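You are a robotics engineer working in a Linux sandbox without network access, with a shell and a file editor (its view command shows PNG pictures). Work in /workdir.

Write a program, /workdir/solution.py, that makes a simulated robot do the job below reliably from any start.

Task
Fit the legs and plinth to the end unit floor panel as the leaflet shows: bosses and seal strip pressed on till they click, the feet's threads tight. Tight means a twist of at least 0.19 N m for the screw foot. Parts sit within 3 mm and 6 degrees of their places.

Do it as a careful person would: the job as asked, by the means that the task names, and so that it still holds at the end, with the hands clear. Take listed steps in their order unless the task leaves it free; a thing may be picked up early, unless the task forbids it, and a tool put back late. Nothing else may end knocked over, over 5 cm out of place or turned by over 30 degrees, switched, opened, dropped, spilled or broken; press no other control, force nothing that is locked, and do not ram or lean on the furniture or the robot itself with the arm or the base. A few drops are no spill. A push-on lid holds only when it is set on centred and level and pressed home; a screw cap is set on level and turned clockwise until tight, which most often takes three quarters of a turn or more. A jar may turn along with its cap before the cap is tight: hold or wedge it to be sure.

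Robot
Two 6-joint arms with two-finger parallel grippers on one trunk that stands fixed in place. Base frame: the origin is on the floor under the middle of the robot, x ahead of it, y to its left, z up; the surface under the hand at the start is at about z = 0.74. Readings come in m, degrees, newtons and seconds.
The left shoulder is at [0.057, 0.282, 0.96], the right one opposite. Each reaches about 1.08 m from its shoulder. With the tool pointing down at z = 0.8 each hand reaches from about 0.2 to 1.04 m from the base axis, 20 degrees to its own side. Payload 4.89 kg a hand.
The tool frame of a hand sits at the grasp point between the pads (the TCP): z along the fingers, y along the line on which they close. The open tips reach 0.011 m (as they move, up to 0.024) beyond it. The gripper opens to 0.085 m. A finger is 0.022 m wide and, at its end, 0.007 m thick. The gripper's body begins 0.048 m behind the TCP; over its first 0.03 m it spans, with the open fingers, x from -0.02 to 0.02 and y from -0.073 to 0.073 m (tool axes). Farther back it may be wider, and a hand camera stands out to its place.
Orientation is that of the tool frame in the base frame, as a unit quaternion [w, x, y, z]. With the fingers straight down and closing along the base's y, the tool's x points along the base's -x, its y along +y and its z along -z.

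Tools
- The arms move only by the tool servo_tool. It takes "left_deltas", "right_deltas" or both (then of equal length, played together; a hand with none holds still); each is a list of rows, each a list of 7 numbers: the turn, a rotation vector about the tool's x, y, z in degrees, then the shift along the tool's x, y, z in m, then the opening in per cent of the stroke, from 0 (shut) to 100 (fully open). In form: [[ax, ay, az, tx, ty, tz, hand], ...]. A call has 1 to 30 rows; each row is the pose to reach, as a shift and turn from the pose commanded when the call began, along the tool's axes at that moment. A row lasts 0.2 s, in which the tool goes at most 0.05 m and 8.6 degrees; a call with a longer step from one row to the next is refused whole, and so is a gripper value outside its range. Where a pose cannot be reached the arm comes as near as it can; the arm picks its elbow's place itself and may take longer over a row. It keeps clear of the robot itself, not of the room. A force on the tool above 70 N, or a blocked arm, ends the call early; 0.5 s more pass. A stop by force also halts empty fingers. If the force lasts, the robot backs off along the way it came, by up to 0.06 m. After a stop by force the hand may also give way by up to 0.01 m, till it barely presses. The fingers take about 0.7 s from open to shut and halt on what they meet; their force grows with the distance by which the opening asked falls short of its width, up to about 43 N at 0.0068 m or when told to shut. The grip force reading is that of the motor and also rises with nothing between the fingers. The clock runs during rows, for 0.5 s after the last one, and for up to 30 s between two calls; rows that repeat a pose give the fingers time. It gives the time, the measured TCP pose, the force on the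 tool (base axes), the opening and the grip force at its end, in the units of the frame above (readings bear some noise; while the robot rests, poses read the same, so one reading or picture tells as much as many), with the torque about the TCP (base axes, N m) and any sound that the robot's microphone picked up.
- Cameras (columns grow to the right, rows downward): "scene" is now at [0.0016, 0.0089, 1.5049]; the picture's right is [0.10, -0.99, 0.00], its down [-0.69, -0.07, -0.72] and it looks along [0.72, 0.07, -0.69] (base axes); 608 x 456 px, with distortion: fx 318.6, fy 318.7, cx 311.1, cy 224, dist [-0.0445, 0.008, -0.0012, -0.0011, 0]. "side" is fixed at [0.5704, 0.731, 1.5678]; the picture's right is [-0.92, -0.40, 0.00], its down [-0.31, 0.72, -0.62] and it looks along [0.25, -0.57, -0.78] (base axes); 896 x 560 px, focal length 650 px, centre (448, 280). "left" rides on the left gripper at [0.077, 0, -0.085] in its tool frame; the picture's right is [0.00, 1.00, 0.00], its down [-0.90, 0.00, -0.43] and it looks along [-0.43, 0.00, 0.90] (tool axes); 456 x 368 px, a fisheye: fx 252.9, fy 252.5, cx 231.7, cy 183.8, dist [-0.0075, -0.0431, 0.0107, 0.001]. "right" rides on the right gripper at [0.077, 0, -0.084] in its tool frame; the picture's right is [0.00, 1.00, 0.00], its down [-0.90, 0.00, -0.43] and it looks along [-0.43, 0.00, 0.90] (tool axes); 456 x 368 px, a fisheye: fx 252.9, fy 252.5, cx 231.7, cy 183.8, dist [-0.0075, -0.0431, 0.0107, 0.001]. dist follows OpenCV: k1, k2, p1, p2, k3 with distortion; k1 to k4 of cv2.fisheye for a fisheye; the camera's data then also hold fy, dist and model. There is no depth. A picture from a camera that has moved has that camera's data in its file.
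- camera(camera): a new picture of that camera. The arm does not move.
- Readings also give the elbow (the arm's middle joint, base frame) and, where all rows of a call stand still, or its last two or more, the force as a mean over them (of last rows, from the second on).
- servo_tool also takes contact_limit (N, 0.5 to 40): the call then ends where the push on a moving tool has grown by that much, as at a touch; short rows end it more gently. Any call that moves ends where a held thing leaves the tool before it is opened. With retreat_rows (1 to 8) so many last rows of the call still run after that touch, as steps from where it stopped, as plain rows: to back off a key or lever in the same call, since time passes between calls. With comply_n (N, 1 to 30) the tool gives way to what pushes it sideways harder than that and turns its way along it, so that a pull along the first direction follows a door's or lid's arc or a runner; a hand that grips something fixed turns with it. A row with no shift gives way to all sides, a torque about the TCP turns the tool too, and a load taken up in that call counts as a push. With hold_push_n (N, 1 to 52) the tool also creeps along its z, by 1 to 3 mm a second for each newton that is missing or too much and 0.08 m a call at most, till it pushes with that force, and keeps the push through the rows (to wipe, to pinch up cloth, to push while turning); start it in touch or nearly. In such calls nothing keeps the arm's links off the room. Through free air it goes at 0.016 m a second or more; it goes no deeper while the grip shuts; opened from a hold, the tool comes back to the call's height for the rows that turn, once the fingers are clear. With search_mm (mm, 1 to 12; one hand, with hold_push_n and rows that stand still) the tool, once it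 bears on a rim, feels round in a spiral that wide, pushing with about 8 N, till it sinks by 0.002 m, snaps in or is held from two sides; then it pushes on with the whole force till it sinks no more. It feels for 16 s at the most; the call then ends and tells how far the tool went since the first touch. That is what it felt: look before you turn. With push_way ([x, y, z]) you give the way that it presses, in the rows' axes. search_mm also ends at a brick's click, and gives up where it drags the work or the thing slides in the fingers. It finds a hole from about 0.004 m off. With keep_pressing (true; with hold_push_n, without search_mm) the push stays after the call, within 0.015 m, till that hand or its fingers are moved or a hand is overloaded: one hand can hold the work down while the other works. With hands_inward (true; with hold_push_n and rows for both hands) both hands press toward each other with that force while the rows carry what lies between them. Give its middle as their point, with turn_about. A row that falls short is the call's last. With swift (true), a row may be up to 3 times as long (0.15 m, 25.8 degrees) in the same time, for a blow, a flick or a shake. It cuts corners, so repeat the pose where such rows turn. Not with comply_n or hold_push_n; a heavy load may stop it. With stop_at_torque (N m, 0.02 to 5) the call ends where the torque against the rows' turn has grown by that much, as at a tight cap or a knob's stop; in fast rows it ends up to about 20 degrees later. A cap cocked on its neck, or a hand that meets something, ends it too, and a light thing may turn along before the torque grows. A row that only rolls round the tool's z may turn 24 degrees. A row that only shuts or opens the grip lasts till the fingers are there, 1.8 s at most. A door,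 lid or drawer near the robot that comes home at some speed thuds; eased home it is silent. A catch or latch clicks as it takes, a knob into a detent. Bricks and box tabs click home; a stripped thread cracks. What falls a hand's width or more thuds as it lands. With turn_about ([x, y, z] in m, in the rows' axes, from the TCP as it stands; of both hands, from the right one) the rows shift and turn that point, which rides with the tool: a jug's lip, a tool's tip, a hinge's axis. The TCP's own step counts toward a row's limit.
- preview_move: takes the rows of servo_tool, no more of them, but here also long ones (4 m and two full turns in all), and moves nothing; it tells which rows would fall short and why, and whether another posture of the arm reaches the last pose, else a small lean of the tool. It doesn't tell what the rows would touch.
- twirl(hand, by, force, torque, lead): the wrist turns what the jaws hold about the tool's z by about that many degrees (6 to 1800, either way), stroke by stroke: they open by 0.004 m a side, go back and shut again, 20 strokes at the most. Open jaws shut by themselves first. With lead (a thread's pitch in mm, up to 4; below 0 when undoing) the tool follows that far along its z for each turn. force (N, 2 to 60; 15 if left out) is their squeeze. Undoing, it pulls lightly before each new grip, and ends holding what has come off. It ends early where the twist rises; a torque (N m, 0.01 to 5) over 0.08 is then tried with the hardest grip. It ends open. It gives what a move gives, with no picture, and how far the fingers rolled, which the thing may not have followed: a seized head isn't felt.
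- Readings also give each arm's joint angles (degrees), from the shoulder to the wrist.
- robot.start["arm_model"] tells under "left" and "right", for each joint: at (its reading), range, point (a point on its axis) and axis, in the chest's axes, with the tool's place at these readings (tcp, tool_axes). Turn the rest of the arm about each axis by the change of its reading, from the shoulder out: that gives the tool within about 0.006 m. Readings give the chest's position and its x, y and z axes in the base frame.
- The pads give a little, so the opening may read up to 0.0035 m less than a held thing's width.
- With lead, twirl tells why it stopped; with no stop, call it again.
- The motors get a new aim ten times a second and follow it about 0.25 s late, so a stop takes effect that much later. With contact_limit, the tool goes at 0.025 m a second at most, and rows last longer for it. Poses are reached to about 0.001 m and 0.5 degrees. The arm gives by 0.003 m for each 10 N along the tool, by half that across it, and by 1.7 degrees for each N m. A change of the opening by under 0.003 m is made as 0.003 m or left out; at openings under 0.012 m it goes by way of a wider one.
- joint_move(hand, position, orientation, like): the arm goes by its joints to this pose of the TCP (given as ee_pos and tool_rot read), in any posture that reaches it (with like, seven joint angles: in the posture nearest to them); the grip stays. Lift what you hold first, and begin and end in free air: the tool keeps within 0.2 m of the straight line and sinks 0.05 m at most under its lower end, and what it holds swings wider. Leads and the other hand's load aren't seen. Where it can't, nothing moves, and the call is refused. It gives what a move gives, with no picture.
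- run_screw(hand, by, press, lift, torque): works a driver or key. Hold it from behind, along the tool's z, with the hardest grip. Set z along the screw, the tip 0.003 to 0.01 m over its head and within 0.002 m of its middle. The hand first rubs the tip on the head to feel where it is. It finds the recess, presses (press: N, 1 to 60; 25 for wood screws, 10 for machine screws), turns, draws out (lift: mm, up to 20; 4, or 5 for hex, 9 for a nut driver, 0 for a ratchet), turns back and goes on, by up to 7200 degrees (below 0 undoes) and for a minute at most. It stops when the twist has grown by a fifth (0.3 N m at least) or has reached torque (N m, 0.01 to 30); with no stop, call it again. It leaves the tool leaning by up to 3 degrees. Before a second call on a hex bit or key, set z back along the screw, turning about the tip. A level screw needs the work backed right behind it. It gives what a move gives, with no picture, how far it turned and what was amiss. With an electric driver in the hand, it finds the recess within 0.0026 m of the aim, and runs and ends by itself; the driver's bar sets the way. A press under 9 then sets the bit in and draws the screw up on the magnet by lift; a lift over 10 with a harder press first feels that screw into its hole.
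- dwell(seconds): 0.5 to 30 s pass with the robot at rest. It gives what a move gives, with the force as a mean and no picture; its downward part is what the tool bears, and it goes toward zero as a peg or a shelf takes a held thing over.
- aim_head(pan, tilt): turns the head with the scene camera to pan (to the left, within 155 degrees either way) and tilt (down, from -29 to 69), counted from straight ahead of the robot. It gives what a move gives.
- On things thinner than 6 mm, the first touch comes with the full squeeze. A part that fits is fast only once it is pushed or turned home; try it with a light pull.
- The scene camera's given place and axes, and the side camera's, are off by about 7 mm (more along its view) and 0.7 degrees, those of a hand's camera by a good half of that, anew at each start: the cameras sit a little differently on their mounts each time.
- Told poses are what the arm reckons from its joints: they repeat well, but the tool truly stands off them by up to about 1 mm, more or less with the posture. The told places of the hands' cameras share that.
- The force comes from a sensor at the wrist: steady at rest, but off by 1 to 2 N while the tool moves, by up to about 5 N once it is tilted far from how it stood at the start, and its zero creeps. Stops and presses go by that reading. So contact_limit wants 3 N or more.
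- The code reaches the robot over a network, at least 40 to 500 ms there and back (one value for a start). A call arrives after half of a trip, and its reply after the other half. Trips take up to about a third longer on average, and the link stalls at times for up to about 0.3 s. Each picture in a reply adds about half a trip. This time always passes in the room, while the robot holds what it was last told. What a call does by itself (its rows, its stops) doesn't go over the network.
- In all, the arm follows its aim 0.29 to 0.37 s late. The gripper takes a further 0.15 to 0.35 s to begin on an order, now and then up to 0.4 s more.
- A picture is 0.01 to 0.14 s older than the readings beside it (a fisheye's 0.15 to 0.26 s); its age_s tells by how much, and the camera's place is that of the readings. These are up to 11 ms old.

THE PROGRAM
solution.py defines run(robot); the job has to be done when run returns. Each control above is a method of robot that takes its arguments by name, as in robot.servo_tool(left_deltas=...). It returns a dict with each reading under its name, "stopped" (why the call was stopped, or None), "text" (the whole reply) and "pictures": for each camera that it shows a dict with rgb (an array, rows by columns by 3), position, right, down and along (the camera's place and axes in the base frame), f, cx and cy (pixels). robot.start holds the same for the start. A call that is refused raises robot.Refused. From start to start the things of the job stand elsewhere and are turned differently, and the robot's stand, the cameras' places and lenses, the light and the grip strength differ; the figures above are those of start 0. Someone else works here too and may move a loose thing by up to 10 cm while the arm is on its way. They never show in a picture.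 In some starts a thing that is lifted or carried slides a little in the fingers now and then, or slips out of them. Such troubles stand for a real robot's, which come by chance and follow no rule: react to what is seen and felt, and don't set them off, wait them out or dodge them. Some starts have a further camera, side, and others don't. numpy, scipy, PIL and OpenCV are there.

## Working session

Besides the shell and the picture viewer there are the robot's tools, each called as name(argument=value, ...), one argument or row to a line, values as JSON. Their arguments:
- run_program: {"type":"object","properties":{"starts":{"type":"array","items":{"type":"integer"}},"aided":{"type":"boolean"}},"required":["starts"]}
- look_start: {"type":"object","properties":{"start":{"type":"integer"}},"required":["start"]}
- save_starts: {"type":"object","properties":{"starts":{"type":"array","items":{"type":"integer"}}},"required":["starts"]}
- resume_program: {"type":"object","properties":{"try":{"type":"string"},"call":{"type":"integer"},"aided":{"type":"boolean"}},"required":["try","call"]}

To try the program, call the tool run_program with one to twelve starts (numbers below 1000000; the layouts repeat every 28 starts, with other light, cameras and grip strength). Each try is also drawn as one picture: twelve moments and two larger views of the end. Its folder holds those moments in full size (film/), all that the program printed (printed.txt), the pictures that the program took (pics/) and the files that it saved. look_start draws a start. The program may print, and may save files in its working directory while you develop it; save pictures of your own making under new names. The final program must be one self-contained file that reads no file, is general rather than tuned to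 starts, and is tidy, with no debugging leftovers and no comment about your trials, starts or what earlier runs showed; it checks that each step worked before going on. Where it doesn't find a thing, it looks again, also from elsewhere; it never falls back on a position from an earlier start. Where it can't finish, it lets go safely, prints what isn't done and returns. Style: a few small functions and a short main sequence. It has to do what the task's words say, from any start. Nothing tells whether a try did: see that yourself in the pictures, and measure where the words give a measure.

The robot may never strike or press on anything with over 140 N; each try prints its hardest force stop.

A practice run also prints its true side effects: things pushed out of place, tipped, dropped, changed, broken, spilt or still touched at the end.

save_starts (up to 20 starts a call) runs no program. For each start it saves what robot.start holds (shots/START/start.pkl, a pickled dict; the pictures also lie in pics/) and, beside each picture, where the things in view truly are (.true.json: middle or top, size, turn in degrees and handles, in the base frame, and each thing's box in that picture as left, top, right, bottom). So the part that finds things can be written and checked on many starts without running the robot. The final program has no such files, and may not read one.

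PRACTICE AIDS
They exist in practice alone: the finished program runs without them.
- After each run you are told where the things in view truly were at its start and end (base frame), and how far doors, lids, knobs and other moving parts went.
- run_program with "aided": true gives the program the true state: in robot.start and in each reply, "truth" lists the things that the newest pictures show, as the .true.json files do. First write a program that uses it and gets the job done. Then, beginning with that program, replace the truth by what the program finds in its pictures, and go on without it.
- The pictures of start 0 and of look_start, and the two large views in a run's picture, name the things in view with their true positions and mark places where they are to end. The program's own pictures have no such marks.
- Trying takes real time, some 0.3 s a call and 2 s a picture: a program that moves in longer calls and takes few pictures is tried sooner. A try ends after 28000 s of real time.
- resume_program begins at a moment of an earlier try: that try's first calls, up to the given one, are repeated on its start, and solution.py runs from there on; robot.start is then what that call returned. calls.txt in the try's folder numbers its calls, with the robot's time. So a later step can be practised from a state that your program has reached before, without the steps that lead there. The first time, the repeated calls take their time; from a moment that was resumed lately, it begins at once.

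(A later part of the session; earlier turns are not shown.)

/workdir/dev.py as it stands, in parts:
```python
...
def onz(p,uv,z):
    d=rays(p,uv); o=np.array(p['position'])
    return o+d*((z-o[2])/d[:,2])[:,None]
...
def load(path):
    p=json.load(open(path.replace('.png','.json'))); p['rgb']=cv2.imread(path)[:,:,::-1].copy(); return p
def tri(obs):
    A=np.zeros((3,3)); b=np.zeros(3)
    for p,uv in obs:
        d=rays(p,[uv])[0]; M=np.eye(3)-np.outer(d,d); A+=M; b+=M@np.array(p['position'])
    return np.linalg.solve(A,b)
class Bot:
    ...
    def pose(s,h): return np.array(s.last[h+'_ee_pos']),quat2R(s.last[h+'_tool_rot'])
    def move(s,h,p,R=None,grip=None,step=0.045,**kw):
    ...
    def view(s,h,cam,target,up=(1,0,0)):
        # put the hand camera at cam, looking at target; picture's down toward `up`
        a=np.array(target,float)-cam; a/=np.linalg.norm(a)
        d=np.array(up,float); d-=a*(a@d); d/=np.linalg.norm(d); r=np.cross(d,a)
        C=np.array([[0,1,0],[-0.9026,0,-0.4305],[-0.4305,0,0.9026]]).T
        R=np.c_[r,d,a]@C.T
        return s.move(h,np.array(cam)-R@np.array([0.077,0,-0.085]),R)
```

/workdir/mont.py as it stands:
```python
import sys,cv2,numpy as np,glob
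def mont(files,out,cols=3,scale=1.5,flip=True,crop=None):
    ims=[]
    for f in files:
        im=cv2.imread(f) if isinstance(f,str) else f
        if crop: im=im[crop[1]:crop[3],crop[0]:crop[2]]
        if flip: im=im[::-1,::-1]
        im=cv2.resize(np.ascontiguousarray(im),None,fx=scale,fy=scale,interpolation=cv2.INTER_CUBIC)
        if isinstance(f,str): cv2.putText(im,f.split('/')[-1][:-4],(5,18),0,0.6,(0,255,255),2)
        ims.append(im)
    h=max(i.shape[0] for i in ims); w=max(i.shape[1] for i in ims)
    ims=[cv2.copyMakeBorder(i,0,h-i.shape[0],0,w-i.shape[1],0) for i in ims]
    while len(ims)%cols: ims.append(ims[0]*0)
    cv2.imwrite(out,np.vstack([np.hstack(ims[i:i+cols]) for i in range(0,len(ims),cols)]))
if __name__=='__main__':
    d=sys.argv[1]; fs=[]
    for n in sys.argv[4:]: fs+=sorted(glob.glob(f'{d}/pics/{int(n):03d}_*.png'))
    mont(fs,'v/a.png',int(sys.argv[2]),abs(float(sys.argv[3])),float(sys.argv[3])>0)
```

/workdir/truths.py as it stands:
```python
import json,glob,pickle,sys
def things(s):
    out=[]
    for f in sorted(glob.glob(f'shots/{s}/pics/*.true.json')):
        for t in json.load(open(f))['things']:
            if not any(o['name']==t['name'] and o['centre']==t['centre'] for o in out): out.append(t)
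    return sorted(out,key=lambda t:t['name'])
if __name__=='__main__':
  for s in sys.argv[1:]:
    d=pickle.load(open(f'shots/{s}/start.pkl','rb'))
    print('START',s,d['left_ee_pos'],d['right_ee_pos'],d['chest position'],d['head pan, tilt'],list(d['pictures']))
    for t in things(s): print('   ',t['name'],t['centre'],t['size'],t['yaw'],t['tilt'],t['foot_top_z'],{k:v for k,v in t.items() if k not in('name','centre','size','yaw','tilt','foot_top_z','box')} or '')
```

View /workdir/v/b.png

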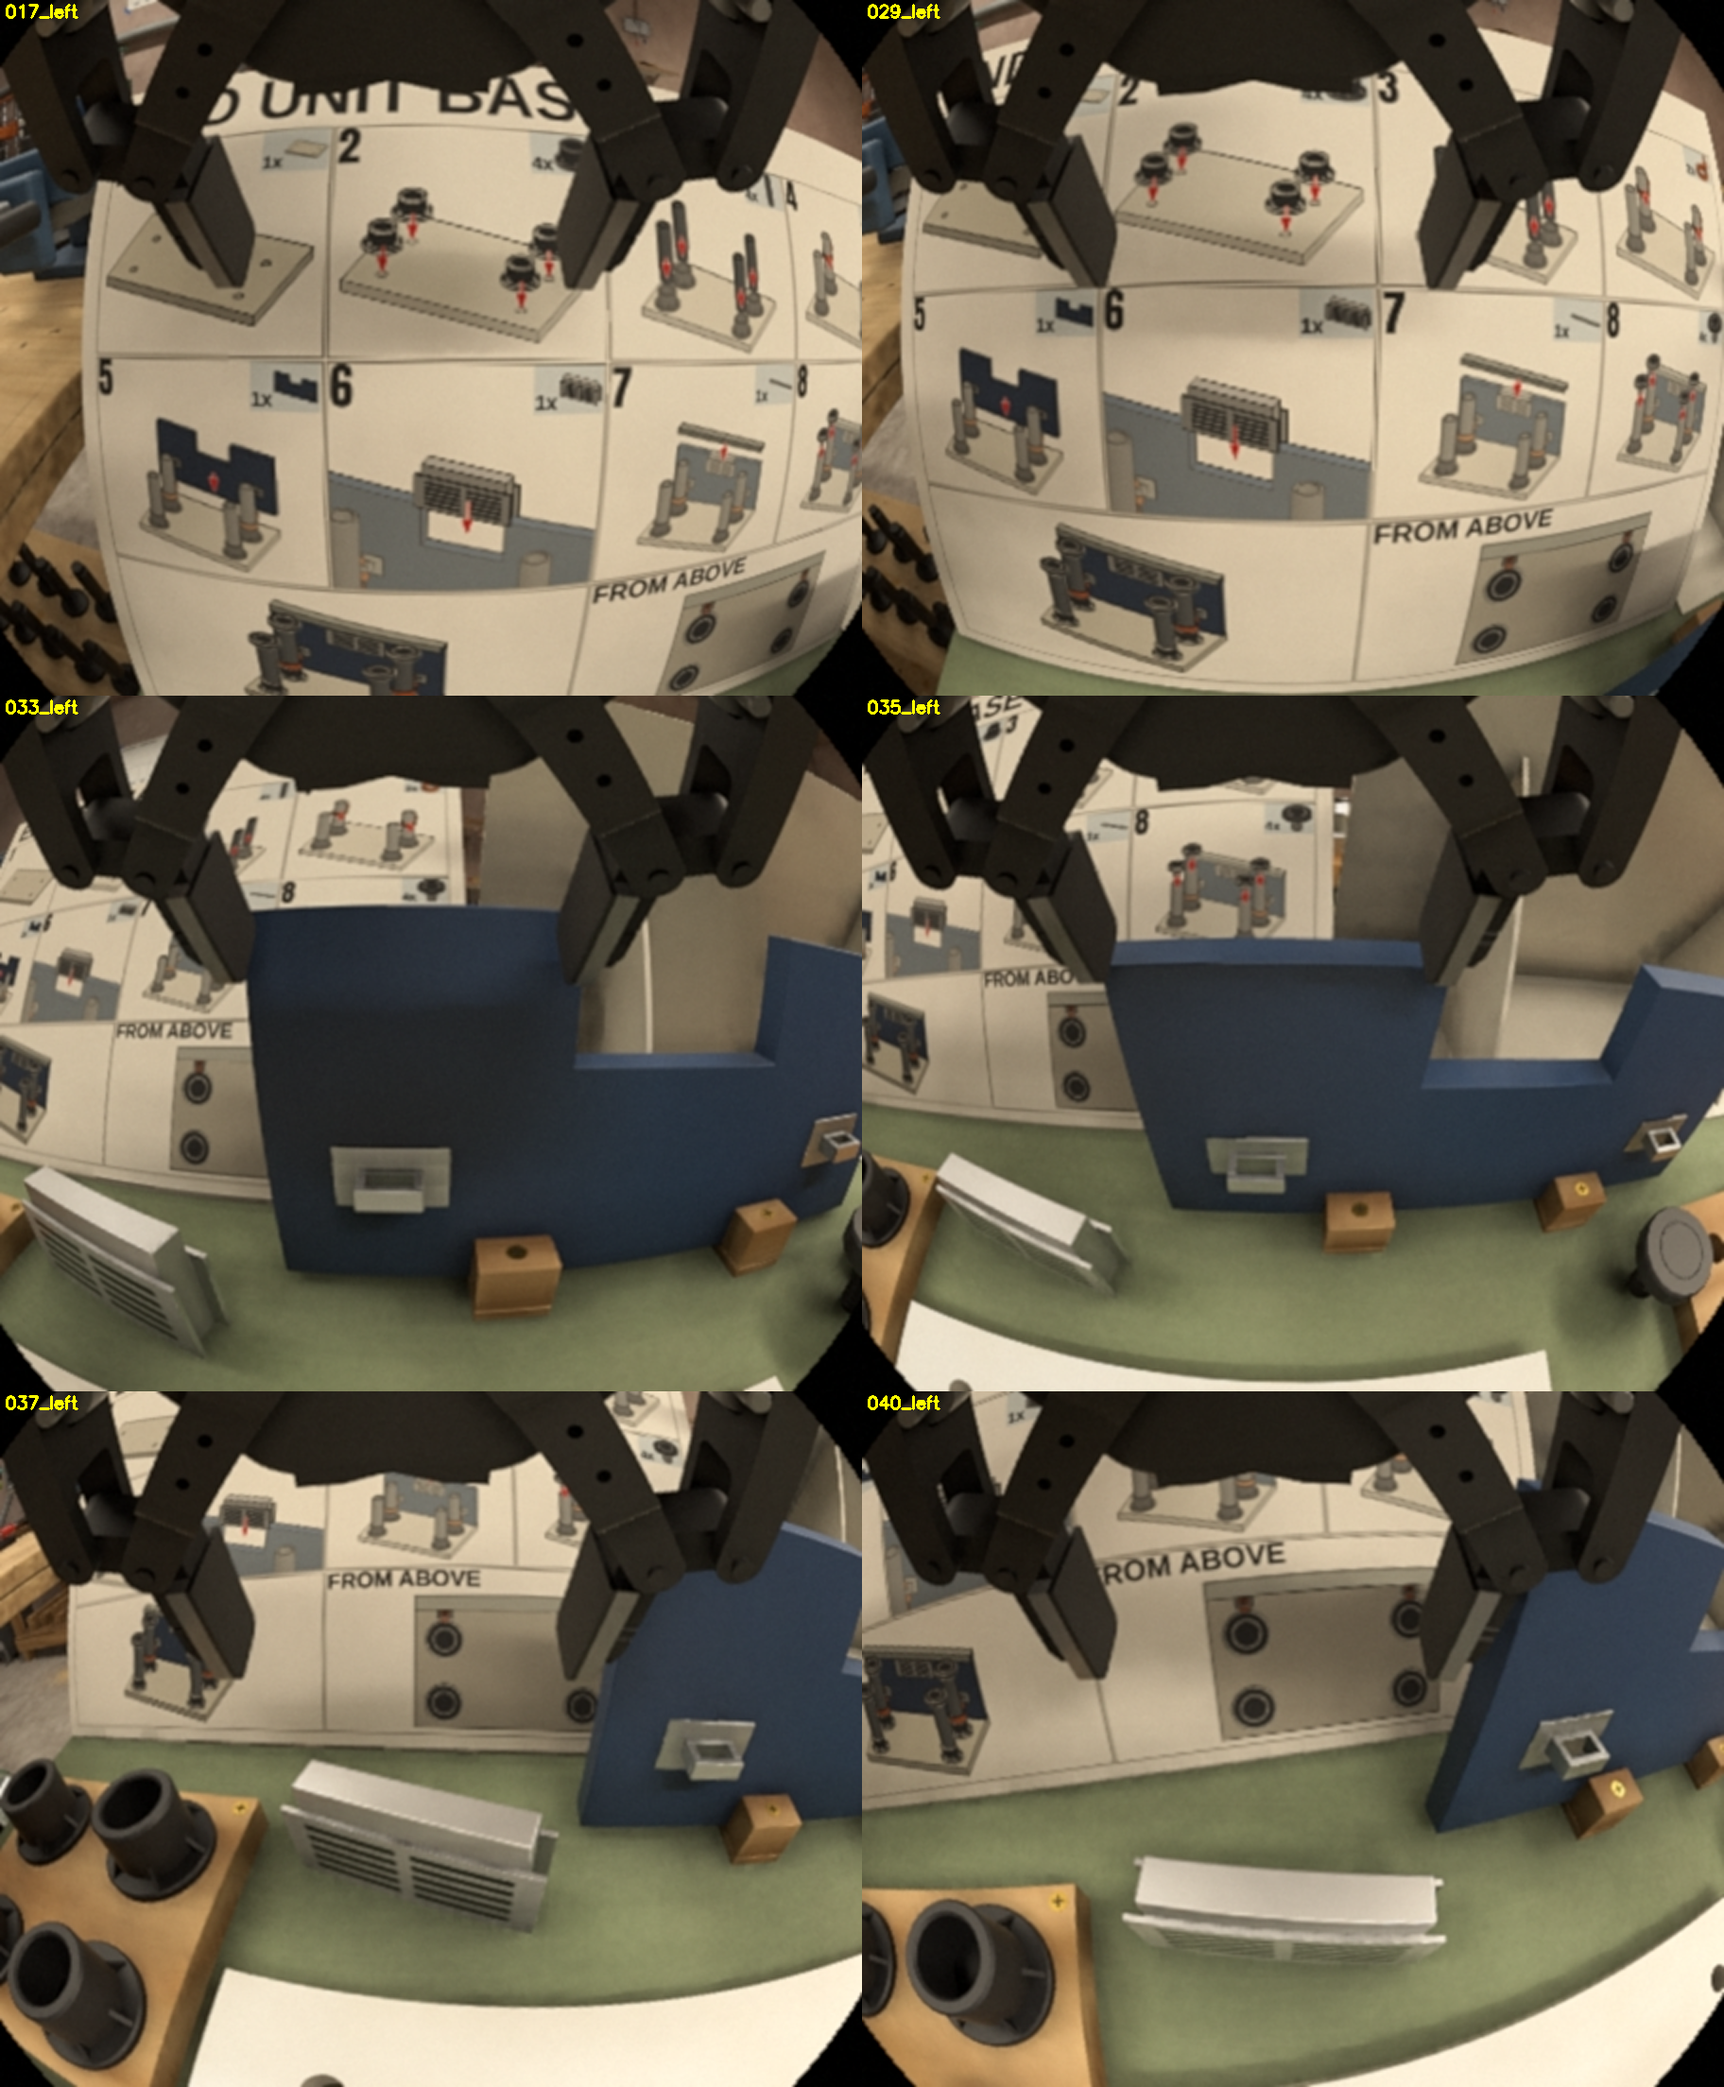

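View /workdir/v/a.png

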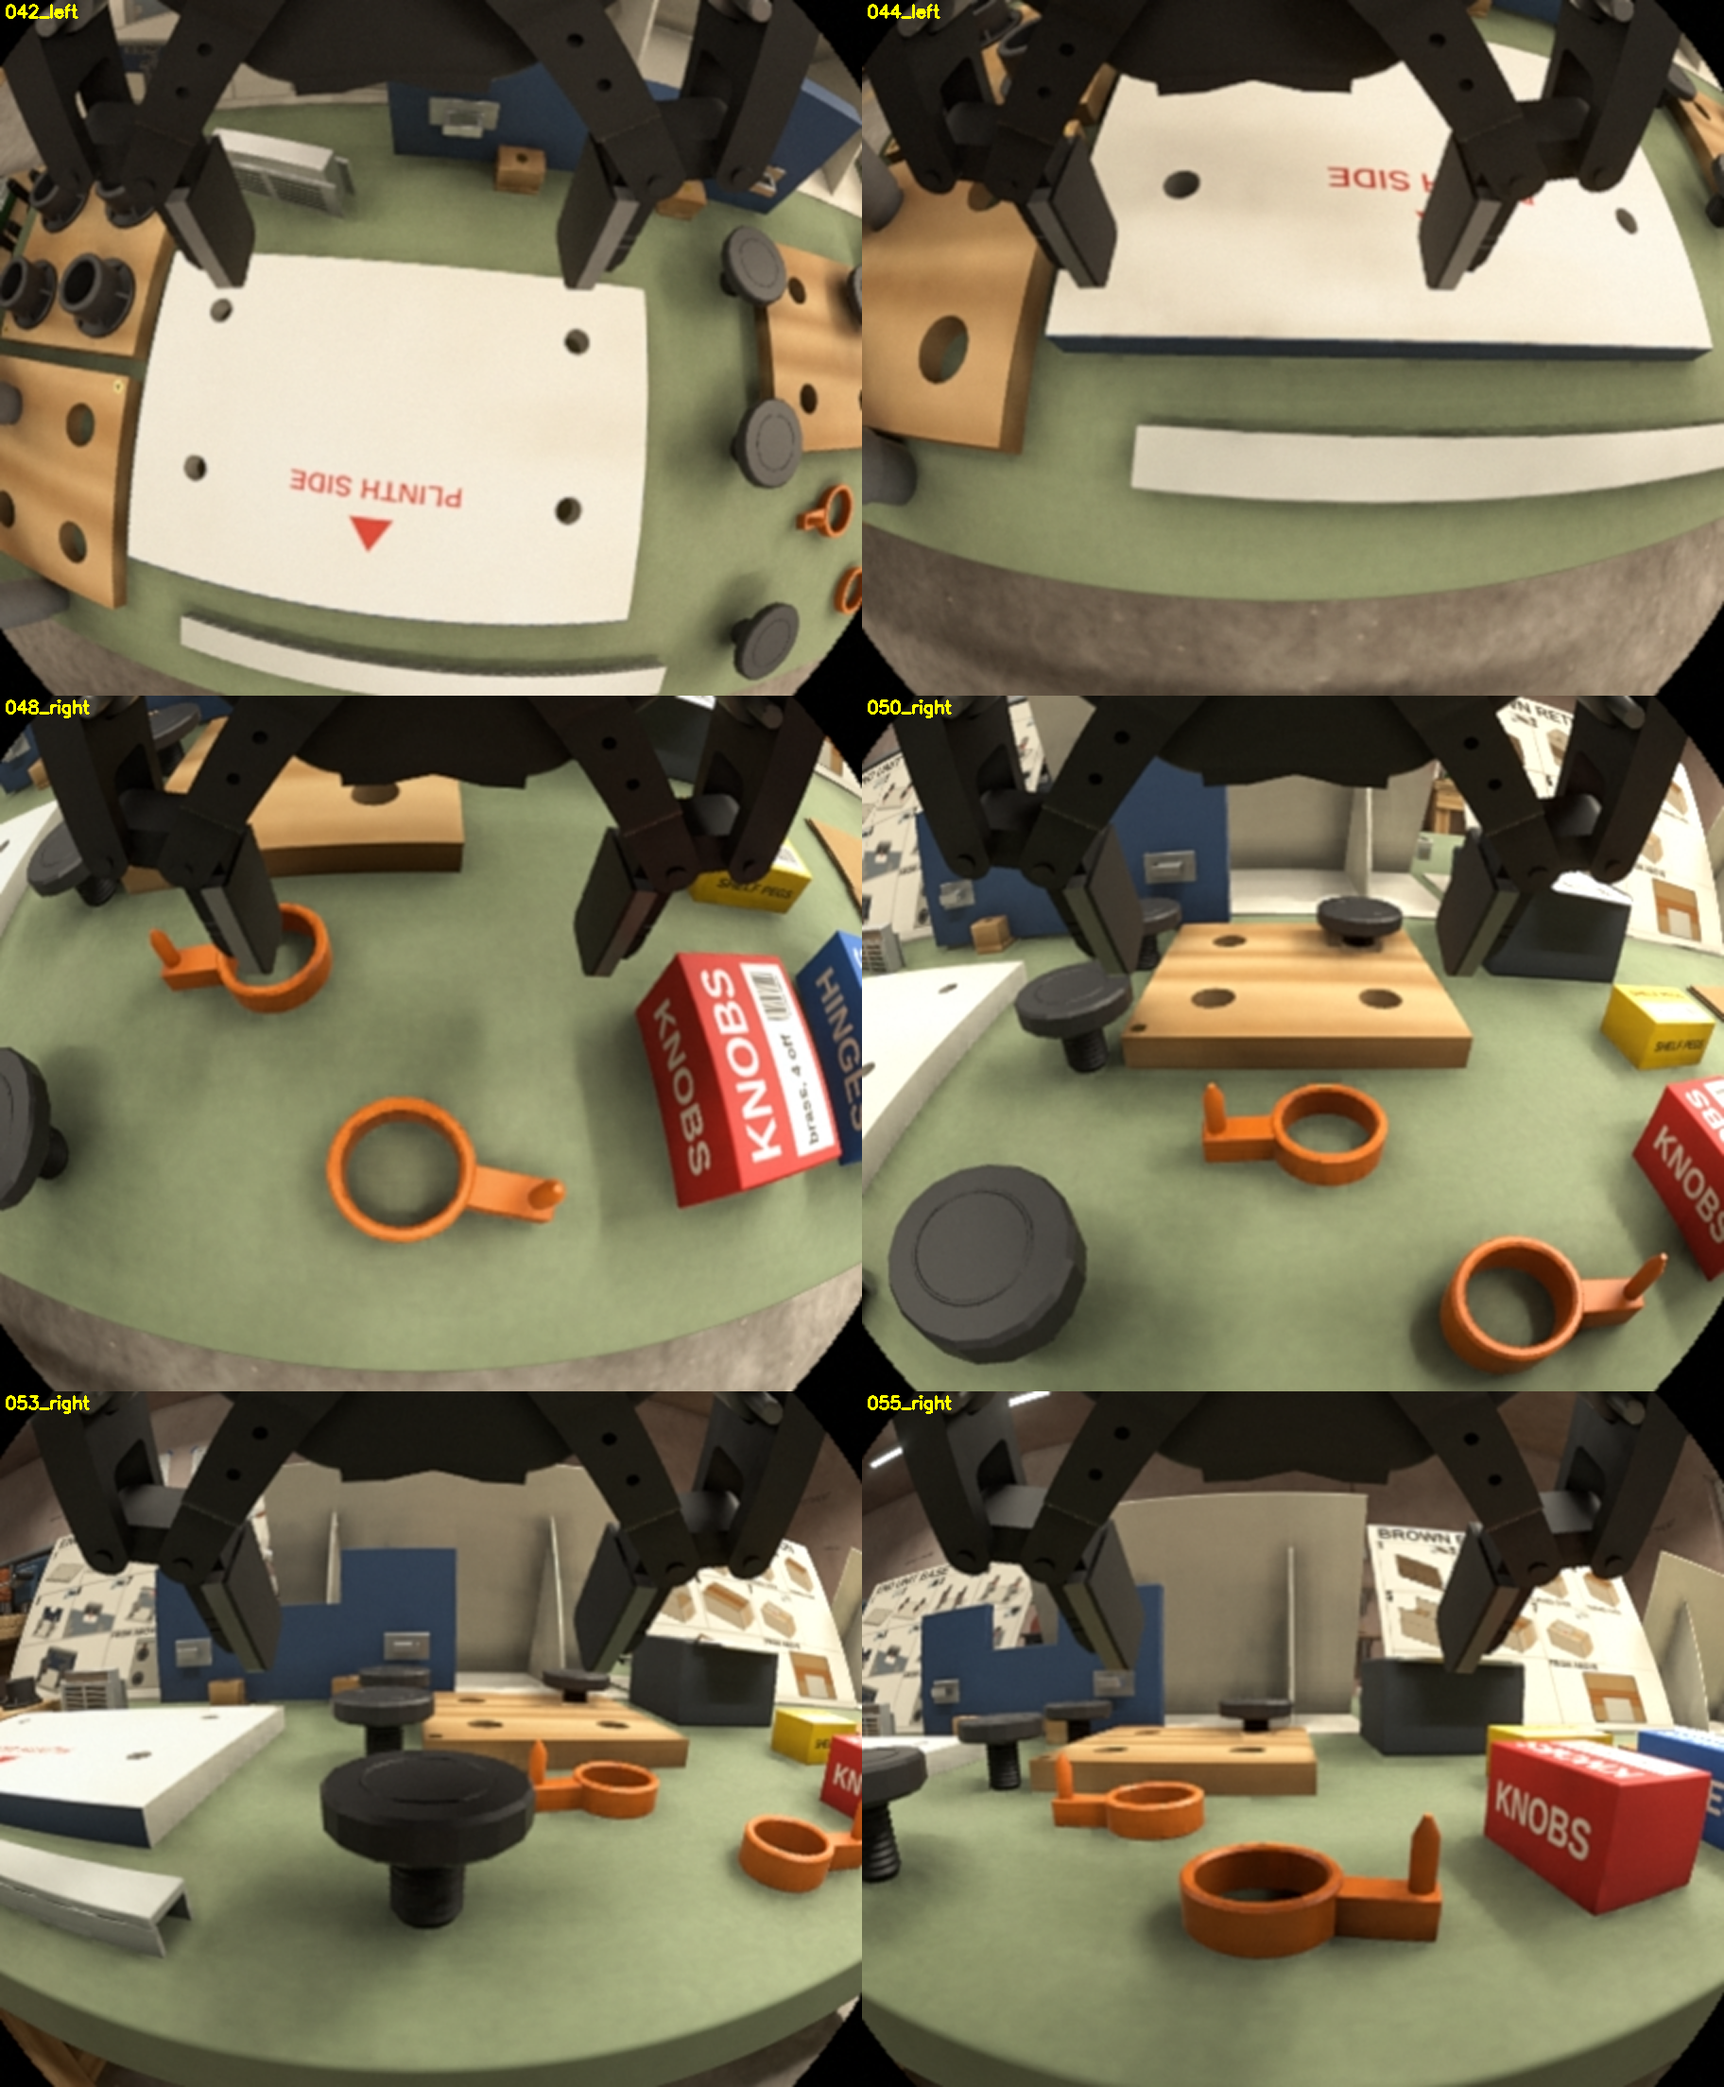

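```bash
cd /workdir
python3 -c "
from PIL import Image
a=Image.open('/workdir/shots/0/pics/000_side.png').crop((580,100,820,340)).resize((720,720),Image.LANCZOS)
b=Image.open('/workdir/shots/3/pics/000_side.png').crop((540,100,800,360)).resize((720,720),Image.LANCZOS)
W=Image.new('RGB',(1440,720)); W.paste(a,(0,0)); W.paste(b,(720,0)); W.point(lambda v:int(255*(v/255)**0.6)).save('/workdir/v/a.png')"
python3 -c "
from dev import *
for s,a,b in [(0,None,None)]:
    p=load('shots/0/pics/000_side.png'); q=load('shots/0/pics/000_scene.png'); l=load('shots/0/pics/000_left.png')
    c=tri([(q,(148.5,241)),(l,(303,93))]); print('bench corner',c)
    print(onz(p,[(0,322),(530,559)],c[2]))
    print('table',onz(q,[(181,256),(440,281),(222,178)],0.74),onz(l,[(100,139),(355,143)],0.74))
"
```

```text
bench corner [0.46043726 0.3649218  0.99151246]
[[1.17491986 0.55606329 0.99151246]
 [0.57038694 0.55795793 0.99151246]]
table [[ 0.60515359  0.48238673  0.74      ]
 [ 0.58909943 -0.31285733  0.74      ]
 [ 1.02397987  0.47856462  0.74      ]] [[0.57835767 0.03870579 0.74      ]
 [0.58703167 0.49628408 0.74      ]]
```

View /workdir/v/a.png

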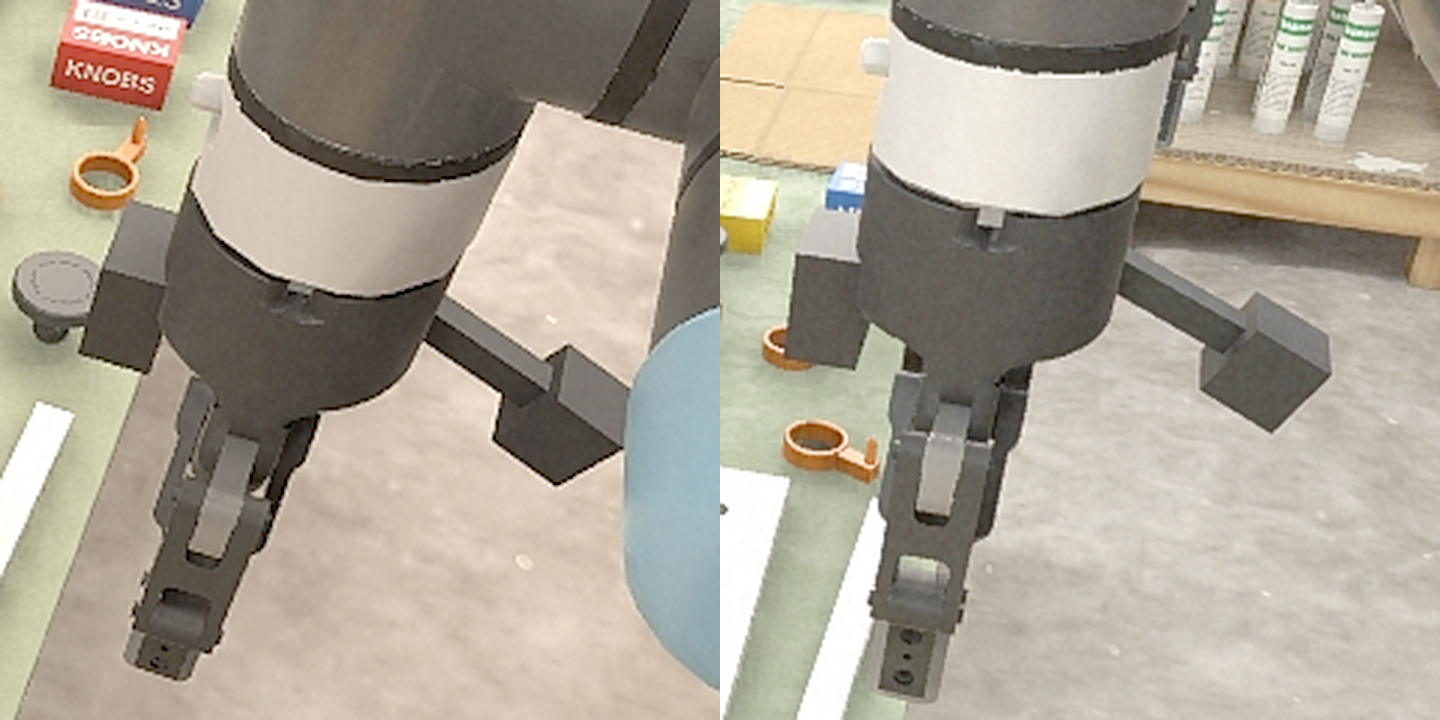

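```bash
cd /workdir; mkdir -p src; cat > src/a_geometry.py <<'E'
import itertools
from collections import namedtuple

import cv2
import numpy as np
from scipy import ndimage
from scipy.spatial import cKDTree
from scipy.spatial.transform import Rotation

# ---------------------------------------------------------------- poses (4 x 4 matrices, m and degrees)

X, Y, Z = np.eye(3)
inv = np.linalg.inv


def unit(v):
    return v / (np.linalg.norm(v, axis=-1, keepdims=True) + 1e-12)


def shift(x=0.0, y=0.0, z=0.0):
    T = np.eye(4)
    T[:3, 3] = x, y, z
    return T


def turn(axis, degrees):
    T = np.eye(4)
    T[:3, :3] = Rotation.from_rotvec(unit(np.asarray(axis, float)) * np.radians(degrees)).as_matrix()
    return T


def nudge(v):
    """The pose of a shift v[:3] and a rotation vector v[3:] in degrees."""
    T = shift(*v[:3])
    T[:3, :3] = Rotation.from_rotvec(np.radians(v[3:6])).as_matrix()
    return T


def as_vector(T):
    return np.r_[T[:3, 3], np.degrees(Rotation.from_matrix(T[:3, :3]).as_rotvec())]


def apply(T, points):
    return np.asarray(points, float) @ T[:3, :3].T + T[:3, 3]


def heading(v):
    return np.degrees(np.arctan2(v[1], v[0]))


def tilt(T):
    return np.degrees(np.arccos(np.clip(T[2, 2], -1, 1)))


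def wrap(degrees):
    return (degrees + 180) % 360 - 180


# ---------------------------------------------------------------- solids: boxes and upright cylinders

Solid = namedtuple("Solid", "pose half round")


def box(x0, x1, y0, y1, z0, z1):
    lo, hi = np.array([x0, y0, z0]), np.array([x1, y1, z1])
    return Solid(shift(*(lo + hi) / 2), np.abs(hi - lo) / 2, False)


def rod(radius, z0, z1, x=0.0, y=0.0):
    return Solid(shift(x, y, (z0 + z1) / 2), np.array([radius, radius, abs(z1 - z0) / 2]), True)


def placed(T, solids):
    return [s._replace(pose=T @ s.pose) for s in solids]


def distance(solids, points):
    """Signed distance from each point to the nearest solid."""
    best = np.full(len(points), 1.0)
    for s in solids:
        p = (points - s.pose[:3, 3]) @ s.pose[:3, :3]
        if s.round:
            d = np.c_[np.hypot(p[:, 0], p[:, 1]) - s.half[0], np.abs(p[:, 2]) - s.half[2]]
        else:
            d = np.abs(p) - s.half
        best = np.minimum(best, np.linalg.norm(np.maximum(d, 0), axis=1) + np.minimum(d.max(1), 0))
    return best


def hidden(solids, eye, points, grow=0.0):
    """Whether a solid stands between the eye and each point."""
    out = np.zeros(len(points), bool)
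    for s in solids:
        o = (eye - s.pose[:3, 3]) @ s.pose[:3, :3]
        d = (points - eye) @ s.pose[:3, :3] + 1e-12
        half = s.half + grow
        a, b = (-half - o) / d, (half - o) / d
        near, far = np.minimum(a, b).max(1), np.maximum(a, b).min(1)
        if s.round:
            dd, od = (d[:, :2] ** 2).sum(1), d[:, :2] @ o[:2]
            root = np.sqrt(np.maximum(od ** 2 - dd * (o[:2] @ o[:2] - half[0] ** 2), 0))
            near, far = np.maximum(near, (-od - root) / dd), np.minimum(far, (-od + root) / dd)
        out |= np.maximum(near, 0) < np.minimum(far, 1)
    return out


def lattice(solids, step):
    """Points that fill the solids, their surfaces included."""
    points = []
    for s in solids:
        axes = [np.linspace(-h, h, int(2 * h / step) + 2) for h in s.half]
        p = np.stack(np.meshgrid(*axes), -1).reshape(-1, 3)
        if s.round:
            p[:, :2] *= (np.abs(p[:, :2]).max(1) / (np.hypot(p[:, 0], p[:, 1]) + 1e-12))[:, None]
        points.append(apply(s.pose, p))
    return np.vstack(points)


def outline(solids, eye, step):
    """Points on the edges, rims and silhouettes of the solids, and the direction of the edge at each."""
    points, along = [], []

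    def line(s, a, b):
        n = max(2, int(np.linalg.norm(b - a) / step))
        points.append(apply(s.pose, a + np.outer((np.arange(n) + 0.5) / n, b - a)))
        along.append(np.tile(s.pose[:3, :3] @ unit(b - a), (n, 1)))

    for s in solids:
        if s.round:
            a = np.linspace(0, 2 * np.pi, max(12, int(2 * np.pi * s.half[0] / step)), endpoint=False)
            for z in {-s.half[2], s.half[2]}:
                points.append(apply(s.pose, np.c_[s.half[0] * np.cos(a), s.half[0] * np.sin(a), z + 0 * a]))
                along.append(np.c_[-np.sin(a), np.cos(a), 0 * a] @ s.pose[:3, :3].T)
            o = (eye - s.pose[:3, 3]) @ s.pose[:3, :3]
            if s.half[2] > 0.002 and np.hypot(o[0], o[1]) > 1.05 * s.half[0]:
                for sign in (-1, 1):
                    a = np.arctan2(o[1], o[0]) + sign * np.arccos(s.half[0] / np.hypot(o[0], o[1]))
                    p = s.half[0] * np.array([np.cos(a), np.sin(a), 0])
                    line(s, p - s.half[2] * Z, p + s.half[2] * Z)
        else:
            for i, u, v in itertools.product(range(3), (-1, 1), (-1, 1)):
                if s.half[i] > 0.002:
                    line(s, np.roll([-1, u, v], i) * s.half, np.roll([1, u, v], i) * s.half)
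    return np.vstack(points), np.vstack(along)


E
cat > src/b_hand.py <<'E'
# ---------------------------------------------------------------- the hand's shape

STROKE = 0.085
DOWN = turn(Y, 180)
CAMERA = shift(0.077, 0, -0.085) @ turn(Y, -25.5) @ turn(Z, 90)


def tip_reach(opening):
    """How far the fingertips reach beyond the TCP."""
    return np.sqrt(0.0575 ** 2 - (opening / 2 - 0.0057) ** 2) - 0.033


def hand_solids(opening):
    w, tip = opening / 2, tip_reach(opening)
    solids = [box(-0.02, 0.02, -0.04, 0.04, -0.09, -0.05), rod(0.039, -0.2, -0.09),
              box(-0.06, -0.03, -0.02, 0.02, -0.12, -0.08)]
    for s in (-1, 1):
        solids += [box(-0.011, 0.011, s * w, s * (w + 0.0075), tip - 0.038, tip),
                   box(-0.008, 0.008, s * w, s * (w + 0.014), tip - 0.038, tip - 0.012),
                   box(-0.0175, 0.0175, s * min(w + 0.002, 0.022), s * (w + 0.032), -0.06, tip - 0.037),
                   box(-0.0175, 0.0175, s * 0.02, s * (0.06 + w / 3), -0.09, -0.055)]
    return solids


CAMERA_SOLIDS = placed(CAMERA, [box(-0.014, 0.014, -0.014, 0.014, -0.028, 0.001)]) + [
    box(0.035, 0.075, -0.005, 0.005, -0.125, -0.1)]


E
cat > ex2.py <<'E'
import time
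def run(robot):
    b=Bot(robot); t0=time.time()
    c=np.array([0.8,0.05,0.758])
    for h,s in (('left',1),('right',-1)):
        if h=='right': b.move('left',[0.4,0.5,1.1],DOWN_)
        else: b.move('right',[0.4,-0.5,1.1],DOWN_)
        b.move(h,[0.7,s*0.2,1.0],DOWN_)
        for az,el,d,sw in [(0,65,0.25,0),(-50,60,0.24,0),(50,60,0.24,0),(-100,70,0.25,0),(0,45,0.25,0),(0,85,0.22,0),(-30,70,0.17,0)]:
            a=np.radians(az*s); e=np.radians(el)
            f=np.array([np.cos(a),np.sin(a),0])
            t=c+[0.01,0.03*s,0]
            cam=t-d*np.cos(e)*f+[0,0,d*np.sin(e)]
            b.view(h,cam,t+0.03*f,up=f); robot.camera(camera=h); print(h,b.last[h+'_ee_pos'],b.last['time_s'],time.time()-t0)
        b.move(h,[0.7,s*0.2,1.0],DOWN_)
        if h=='left':
            L=[((0.76,0.25,0.93),(0.87,0.25,0.78)),((0.78,0.34,0.95),(0.88,0.25,0.78)),((0.8,0.17,0.93),(0.9,0.22,0.78)),((0.66,0.22,1.02),(0.76,0.22,0.84)),((0.62,0.24,1.0),(0.66,0.24,0.84)),((0.52,0.28,0.97),(0.7,0.25,0.86)),((0.74,0.13,1.0),(0.76,0.13,0.86)),((0.5,0.3,1.1),(0.7,0.4,0.8)),((0.84,0.12,0.95),(0.98,0.08,0.8))]
        else:
            L=[((0.82,-0.2,0.95),(0.98,-0.2,0.83)),((0.85,-0.26,0.98),(0.99,-0.26,0.84)),((0.8,-0.12,0.9),(0.98,-0.14,0.83)),((0.86,-0.38,0.96),(0.98,-0.3,0.83)),((0.75,-0.4,0.92),(0.85,-0.42,0.77)),((0.7,-0.36,0.88),(0.74,-0.43,0.75)),((0.6,-0.25,0.88),(0.69,-0.25,0.75)),((0.6,-0.18,0.88),(0.68,-0.2,0.75)),((0.55,-0.1,0.95),(0.68,-0.1,0.75))]
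        for cam,t in L:
            f=np.array(t)-cam; f[2]=0
            b.view(h,np.array(cam),t,up=f/np.linalg.norm(f)); robot.camera(camera=h); print(h,b.last[h+'_ee_pos'],b.last['time_s'],time.time()-t0)
        b.move(h,[0.7,s*0.2,1.05],DOWN_)
    robot.camera(camera='side');robot.camera(camera='scene')
DOWN_=DOWN
E
cat dev.py ex2.py > solution.py
```

```text
(no output)
```

run_program(
  starts=[2],
)

```text
start 2: the program ran to its end; ended at 119 s after 74 calls; force stops 0; side effects: none; picture: runs/005_start2/film.png
truly, at the start (base frame, m): end unit floor panel middle [0.8, -0.05, 0.749], turned -90.0 degrees; leg tube middle [0.756, 0.322, 0.805], turned 170.0 degrees; leg tube middle [0.887, 0.33, 0.805], turned -22.0 degrees; leg tube middle [0.631, 0.221, 0.805], turned 46.0 degrees; leg tube middle [0.745, 0.13, 0.805], turned -175.0 degrees; plinth peg ring middle [0.655, -0.253, 0.755], turned 61.0 degrees; plinth peg ring middle [0.719, -0.435, 0.755], turned 92.0 degrees; notched plinth board middle [0.975, -0.15, 0.816], turned -90.0 degrees; plinth vent grille middle [0.969, 0.069, 0.765], turned -110.0 degrees; leg boss middle [0.854, 0.267, 0.768], turned -90.0 degrees; screw foot middle [0.965, -0.407, 0.761], turned 86.0 degrees; leg boss middle [0.854, 0.183, 0.768], turned -90.0 degrees; screw foot middle [0.814, -0.454, 0.761], turned -128.0 degrees; leg boss middle [0.936, 0.267, 0.768], turned -90.0 degrees; screw foot middle [0.906, -0.313, 0.761], turned -90.0 degrees; leg boss middle [0.936, 0.183, 0.768], turned -90.0 degrees
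truly, at the end (base frame, m): end unit floor panel middle [0.8, -0.05, 0.749], turned -90.0 degrees; leg tube middle [0.756, 0.322, 0.805], turned 170.0 degrees; leg tube middle [0.887, 0.33, 0.805], turned -22.0 degrees; leg tube middle [0.631, 0.221, 0.805], turned 46.0 degrees; leg tube middle [0.745, 0.13, 0.805], turned -175.0 degrees; plinth peg ring middle [0.655, -0.253, 0.755], turned 61.0 degrees; plinth peg ring middle [0.719, -0.435, 0.755], turned 92.0 degrees; notched plinth board middle [0.975, -0.15, 0.816], turned -90.0 degrees; plinth vent grille middle [0.969, 0.069, 0.765], turned -110.0 degrees; leg boss middle [0.854, 0.267, 0.768], turned -90.0 degrees; screw foot middle [0.965, -0.407, 0.761], turned 86.0 degrees; leg boss middle [0.854, 0.183, 0.768], turned -90.0 degrees; screw foot middle [0.814, -0.454, 0.761], turned -128.0 degrees; leg boss middle [0.936, 0.267, 0.768], turned -90.0 degrees; screw foot middle [0.906, -0.313, 0.761], turned -90.0 degrees; leg boss middle [0.936, 0.183, 0.768], turned -90.0 degrees
left [0.7892, 0.0805, 0.9077] 8.7 12.701690673828125
left [0.7914, 0.1022, 0.8958] 11.5 18.217007875442505
left [0.7913, 0.0576, 0.8957] 15.6 24.06856870651245
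left [0.8112, 0.0881, 0.9094] 20.9 31.47608995437622
left [0.7383, 0.0799, 0.8887] 24.9 36.909260511398315
left [0.8464, 0.0798, 0.8765] 27.5 41.46235752105713
left [0.8312, 0.0675, 0.8366] 30.7 45.94168472290039
left [0.8515, 0.2508, 0.8626] 35.4 53.19172286987305
left [0.8492, 0.2776, 0.8838] 37.9 57.52178931236267
left [0.8831, 0.2106, 0.8623] 41.1 62.82378005981445
left [0.7424, 0.2205, 0.9388] 43.4 66.40268301963806
left [0.6779, 0.2404, 0.903] 45.2 69.59470176696777
left [0.63, 0.2615, 0.9412] 47.9 74.71996092796326
left [0.7869, 0.1303, 0.8964] 51.6 79.59787678718567
left [0.5828, 0.3422, 1.0318] 54.7 84.76141619682312
left [0.936, 0.0907, 0.8928] 58.3 89.75881481170654
right [0.7893, 0.0194, 0.9082] 70.2 105.7691388130188
right [0.7918, -0.0026, 0.8957] 73.0 110.06841731071472
right [0.791, 0.043, 0.8965] 77.2 116.64376640319824
right [0.8109, 0.0128, 0.9085] 82.3 125.0787763595581
right [0.7386, 0.0197, 0.8881] 86.3 131.06961727142334
right [0.8274, 0.0197, 0.8798] 89.0 136.47276639938354
right [0.8306, 0.032, 0.8374] 91.1 140.62714219093323
right [0.9274, -0.1999, 0.9106] 96.1 149.81197786331177
right [0.951, -0.2592, 0.9265] 98.0 153.62677574157715
right [0.9144, -0.1334, 0.8899] 100.5 158.85081839561462
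right [0.9467, -0.3219, 0.9119] 103.1 163.48264122009277
right [0.8373, -0.4177, 0.8471] 105.7 168.2380712032318
right [0.7422, -0.4347, 0.8047] 108.5 173.46188831329346
right [0.6908, -0.2499, 0.8091] 111.6 178.34007501602173
right [0.6839, -0.2009, 0.8044] 113.4 182.4121310710907
right [0.6371, -0.1003, 0.8763] 115.4 186.18249559402466
```

```bash
cd /workdir; ls runs/005_start2/pics/*.png | xargs -n1 basename | tr '\n' ' '; python3 -c "
from mont import *
fs=sorted(glob.glob('runs/005_start2/pics/*_left.png'))[1:]; fr=sorted(glob.glob('runs/005_start2/pics/*_right.png'))[1:]
mont(fs[7:]+fr[7:]+fs[:2],'v/a.png',4,1.0)"
```

```text
000_left.png 000_right.png 000_scene.png 000_side.png 005_left.png 008_left.png 010_left.png 013_left.png 015_left.png 018_left.png 020_left.png 024_left.png 026_left.png 029_left.png 031_left.png 033_left.png 036_left.png 038_left.png 041_left.png 043_left.png 050_right.png 052_right.png 055_right.png 058_right.png 060_right.png 063_right.png 065_right.png 069_right.png 071_right.png 074_right.png 076_right.png 078_right.png 081_right.png 083_right.png 086_right.png 088_right.png 091_side.png 092_scene.png 
```

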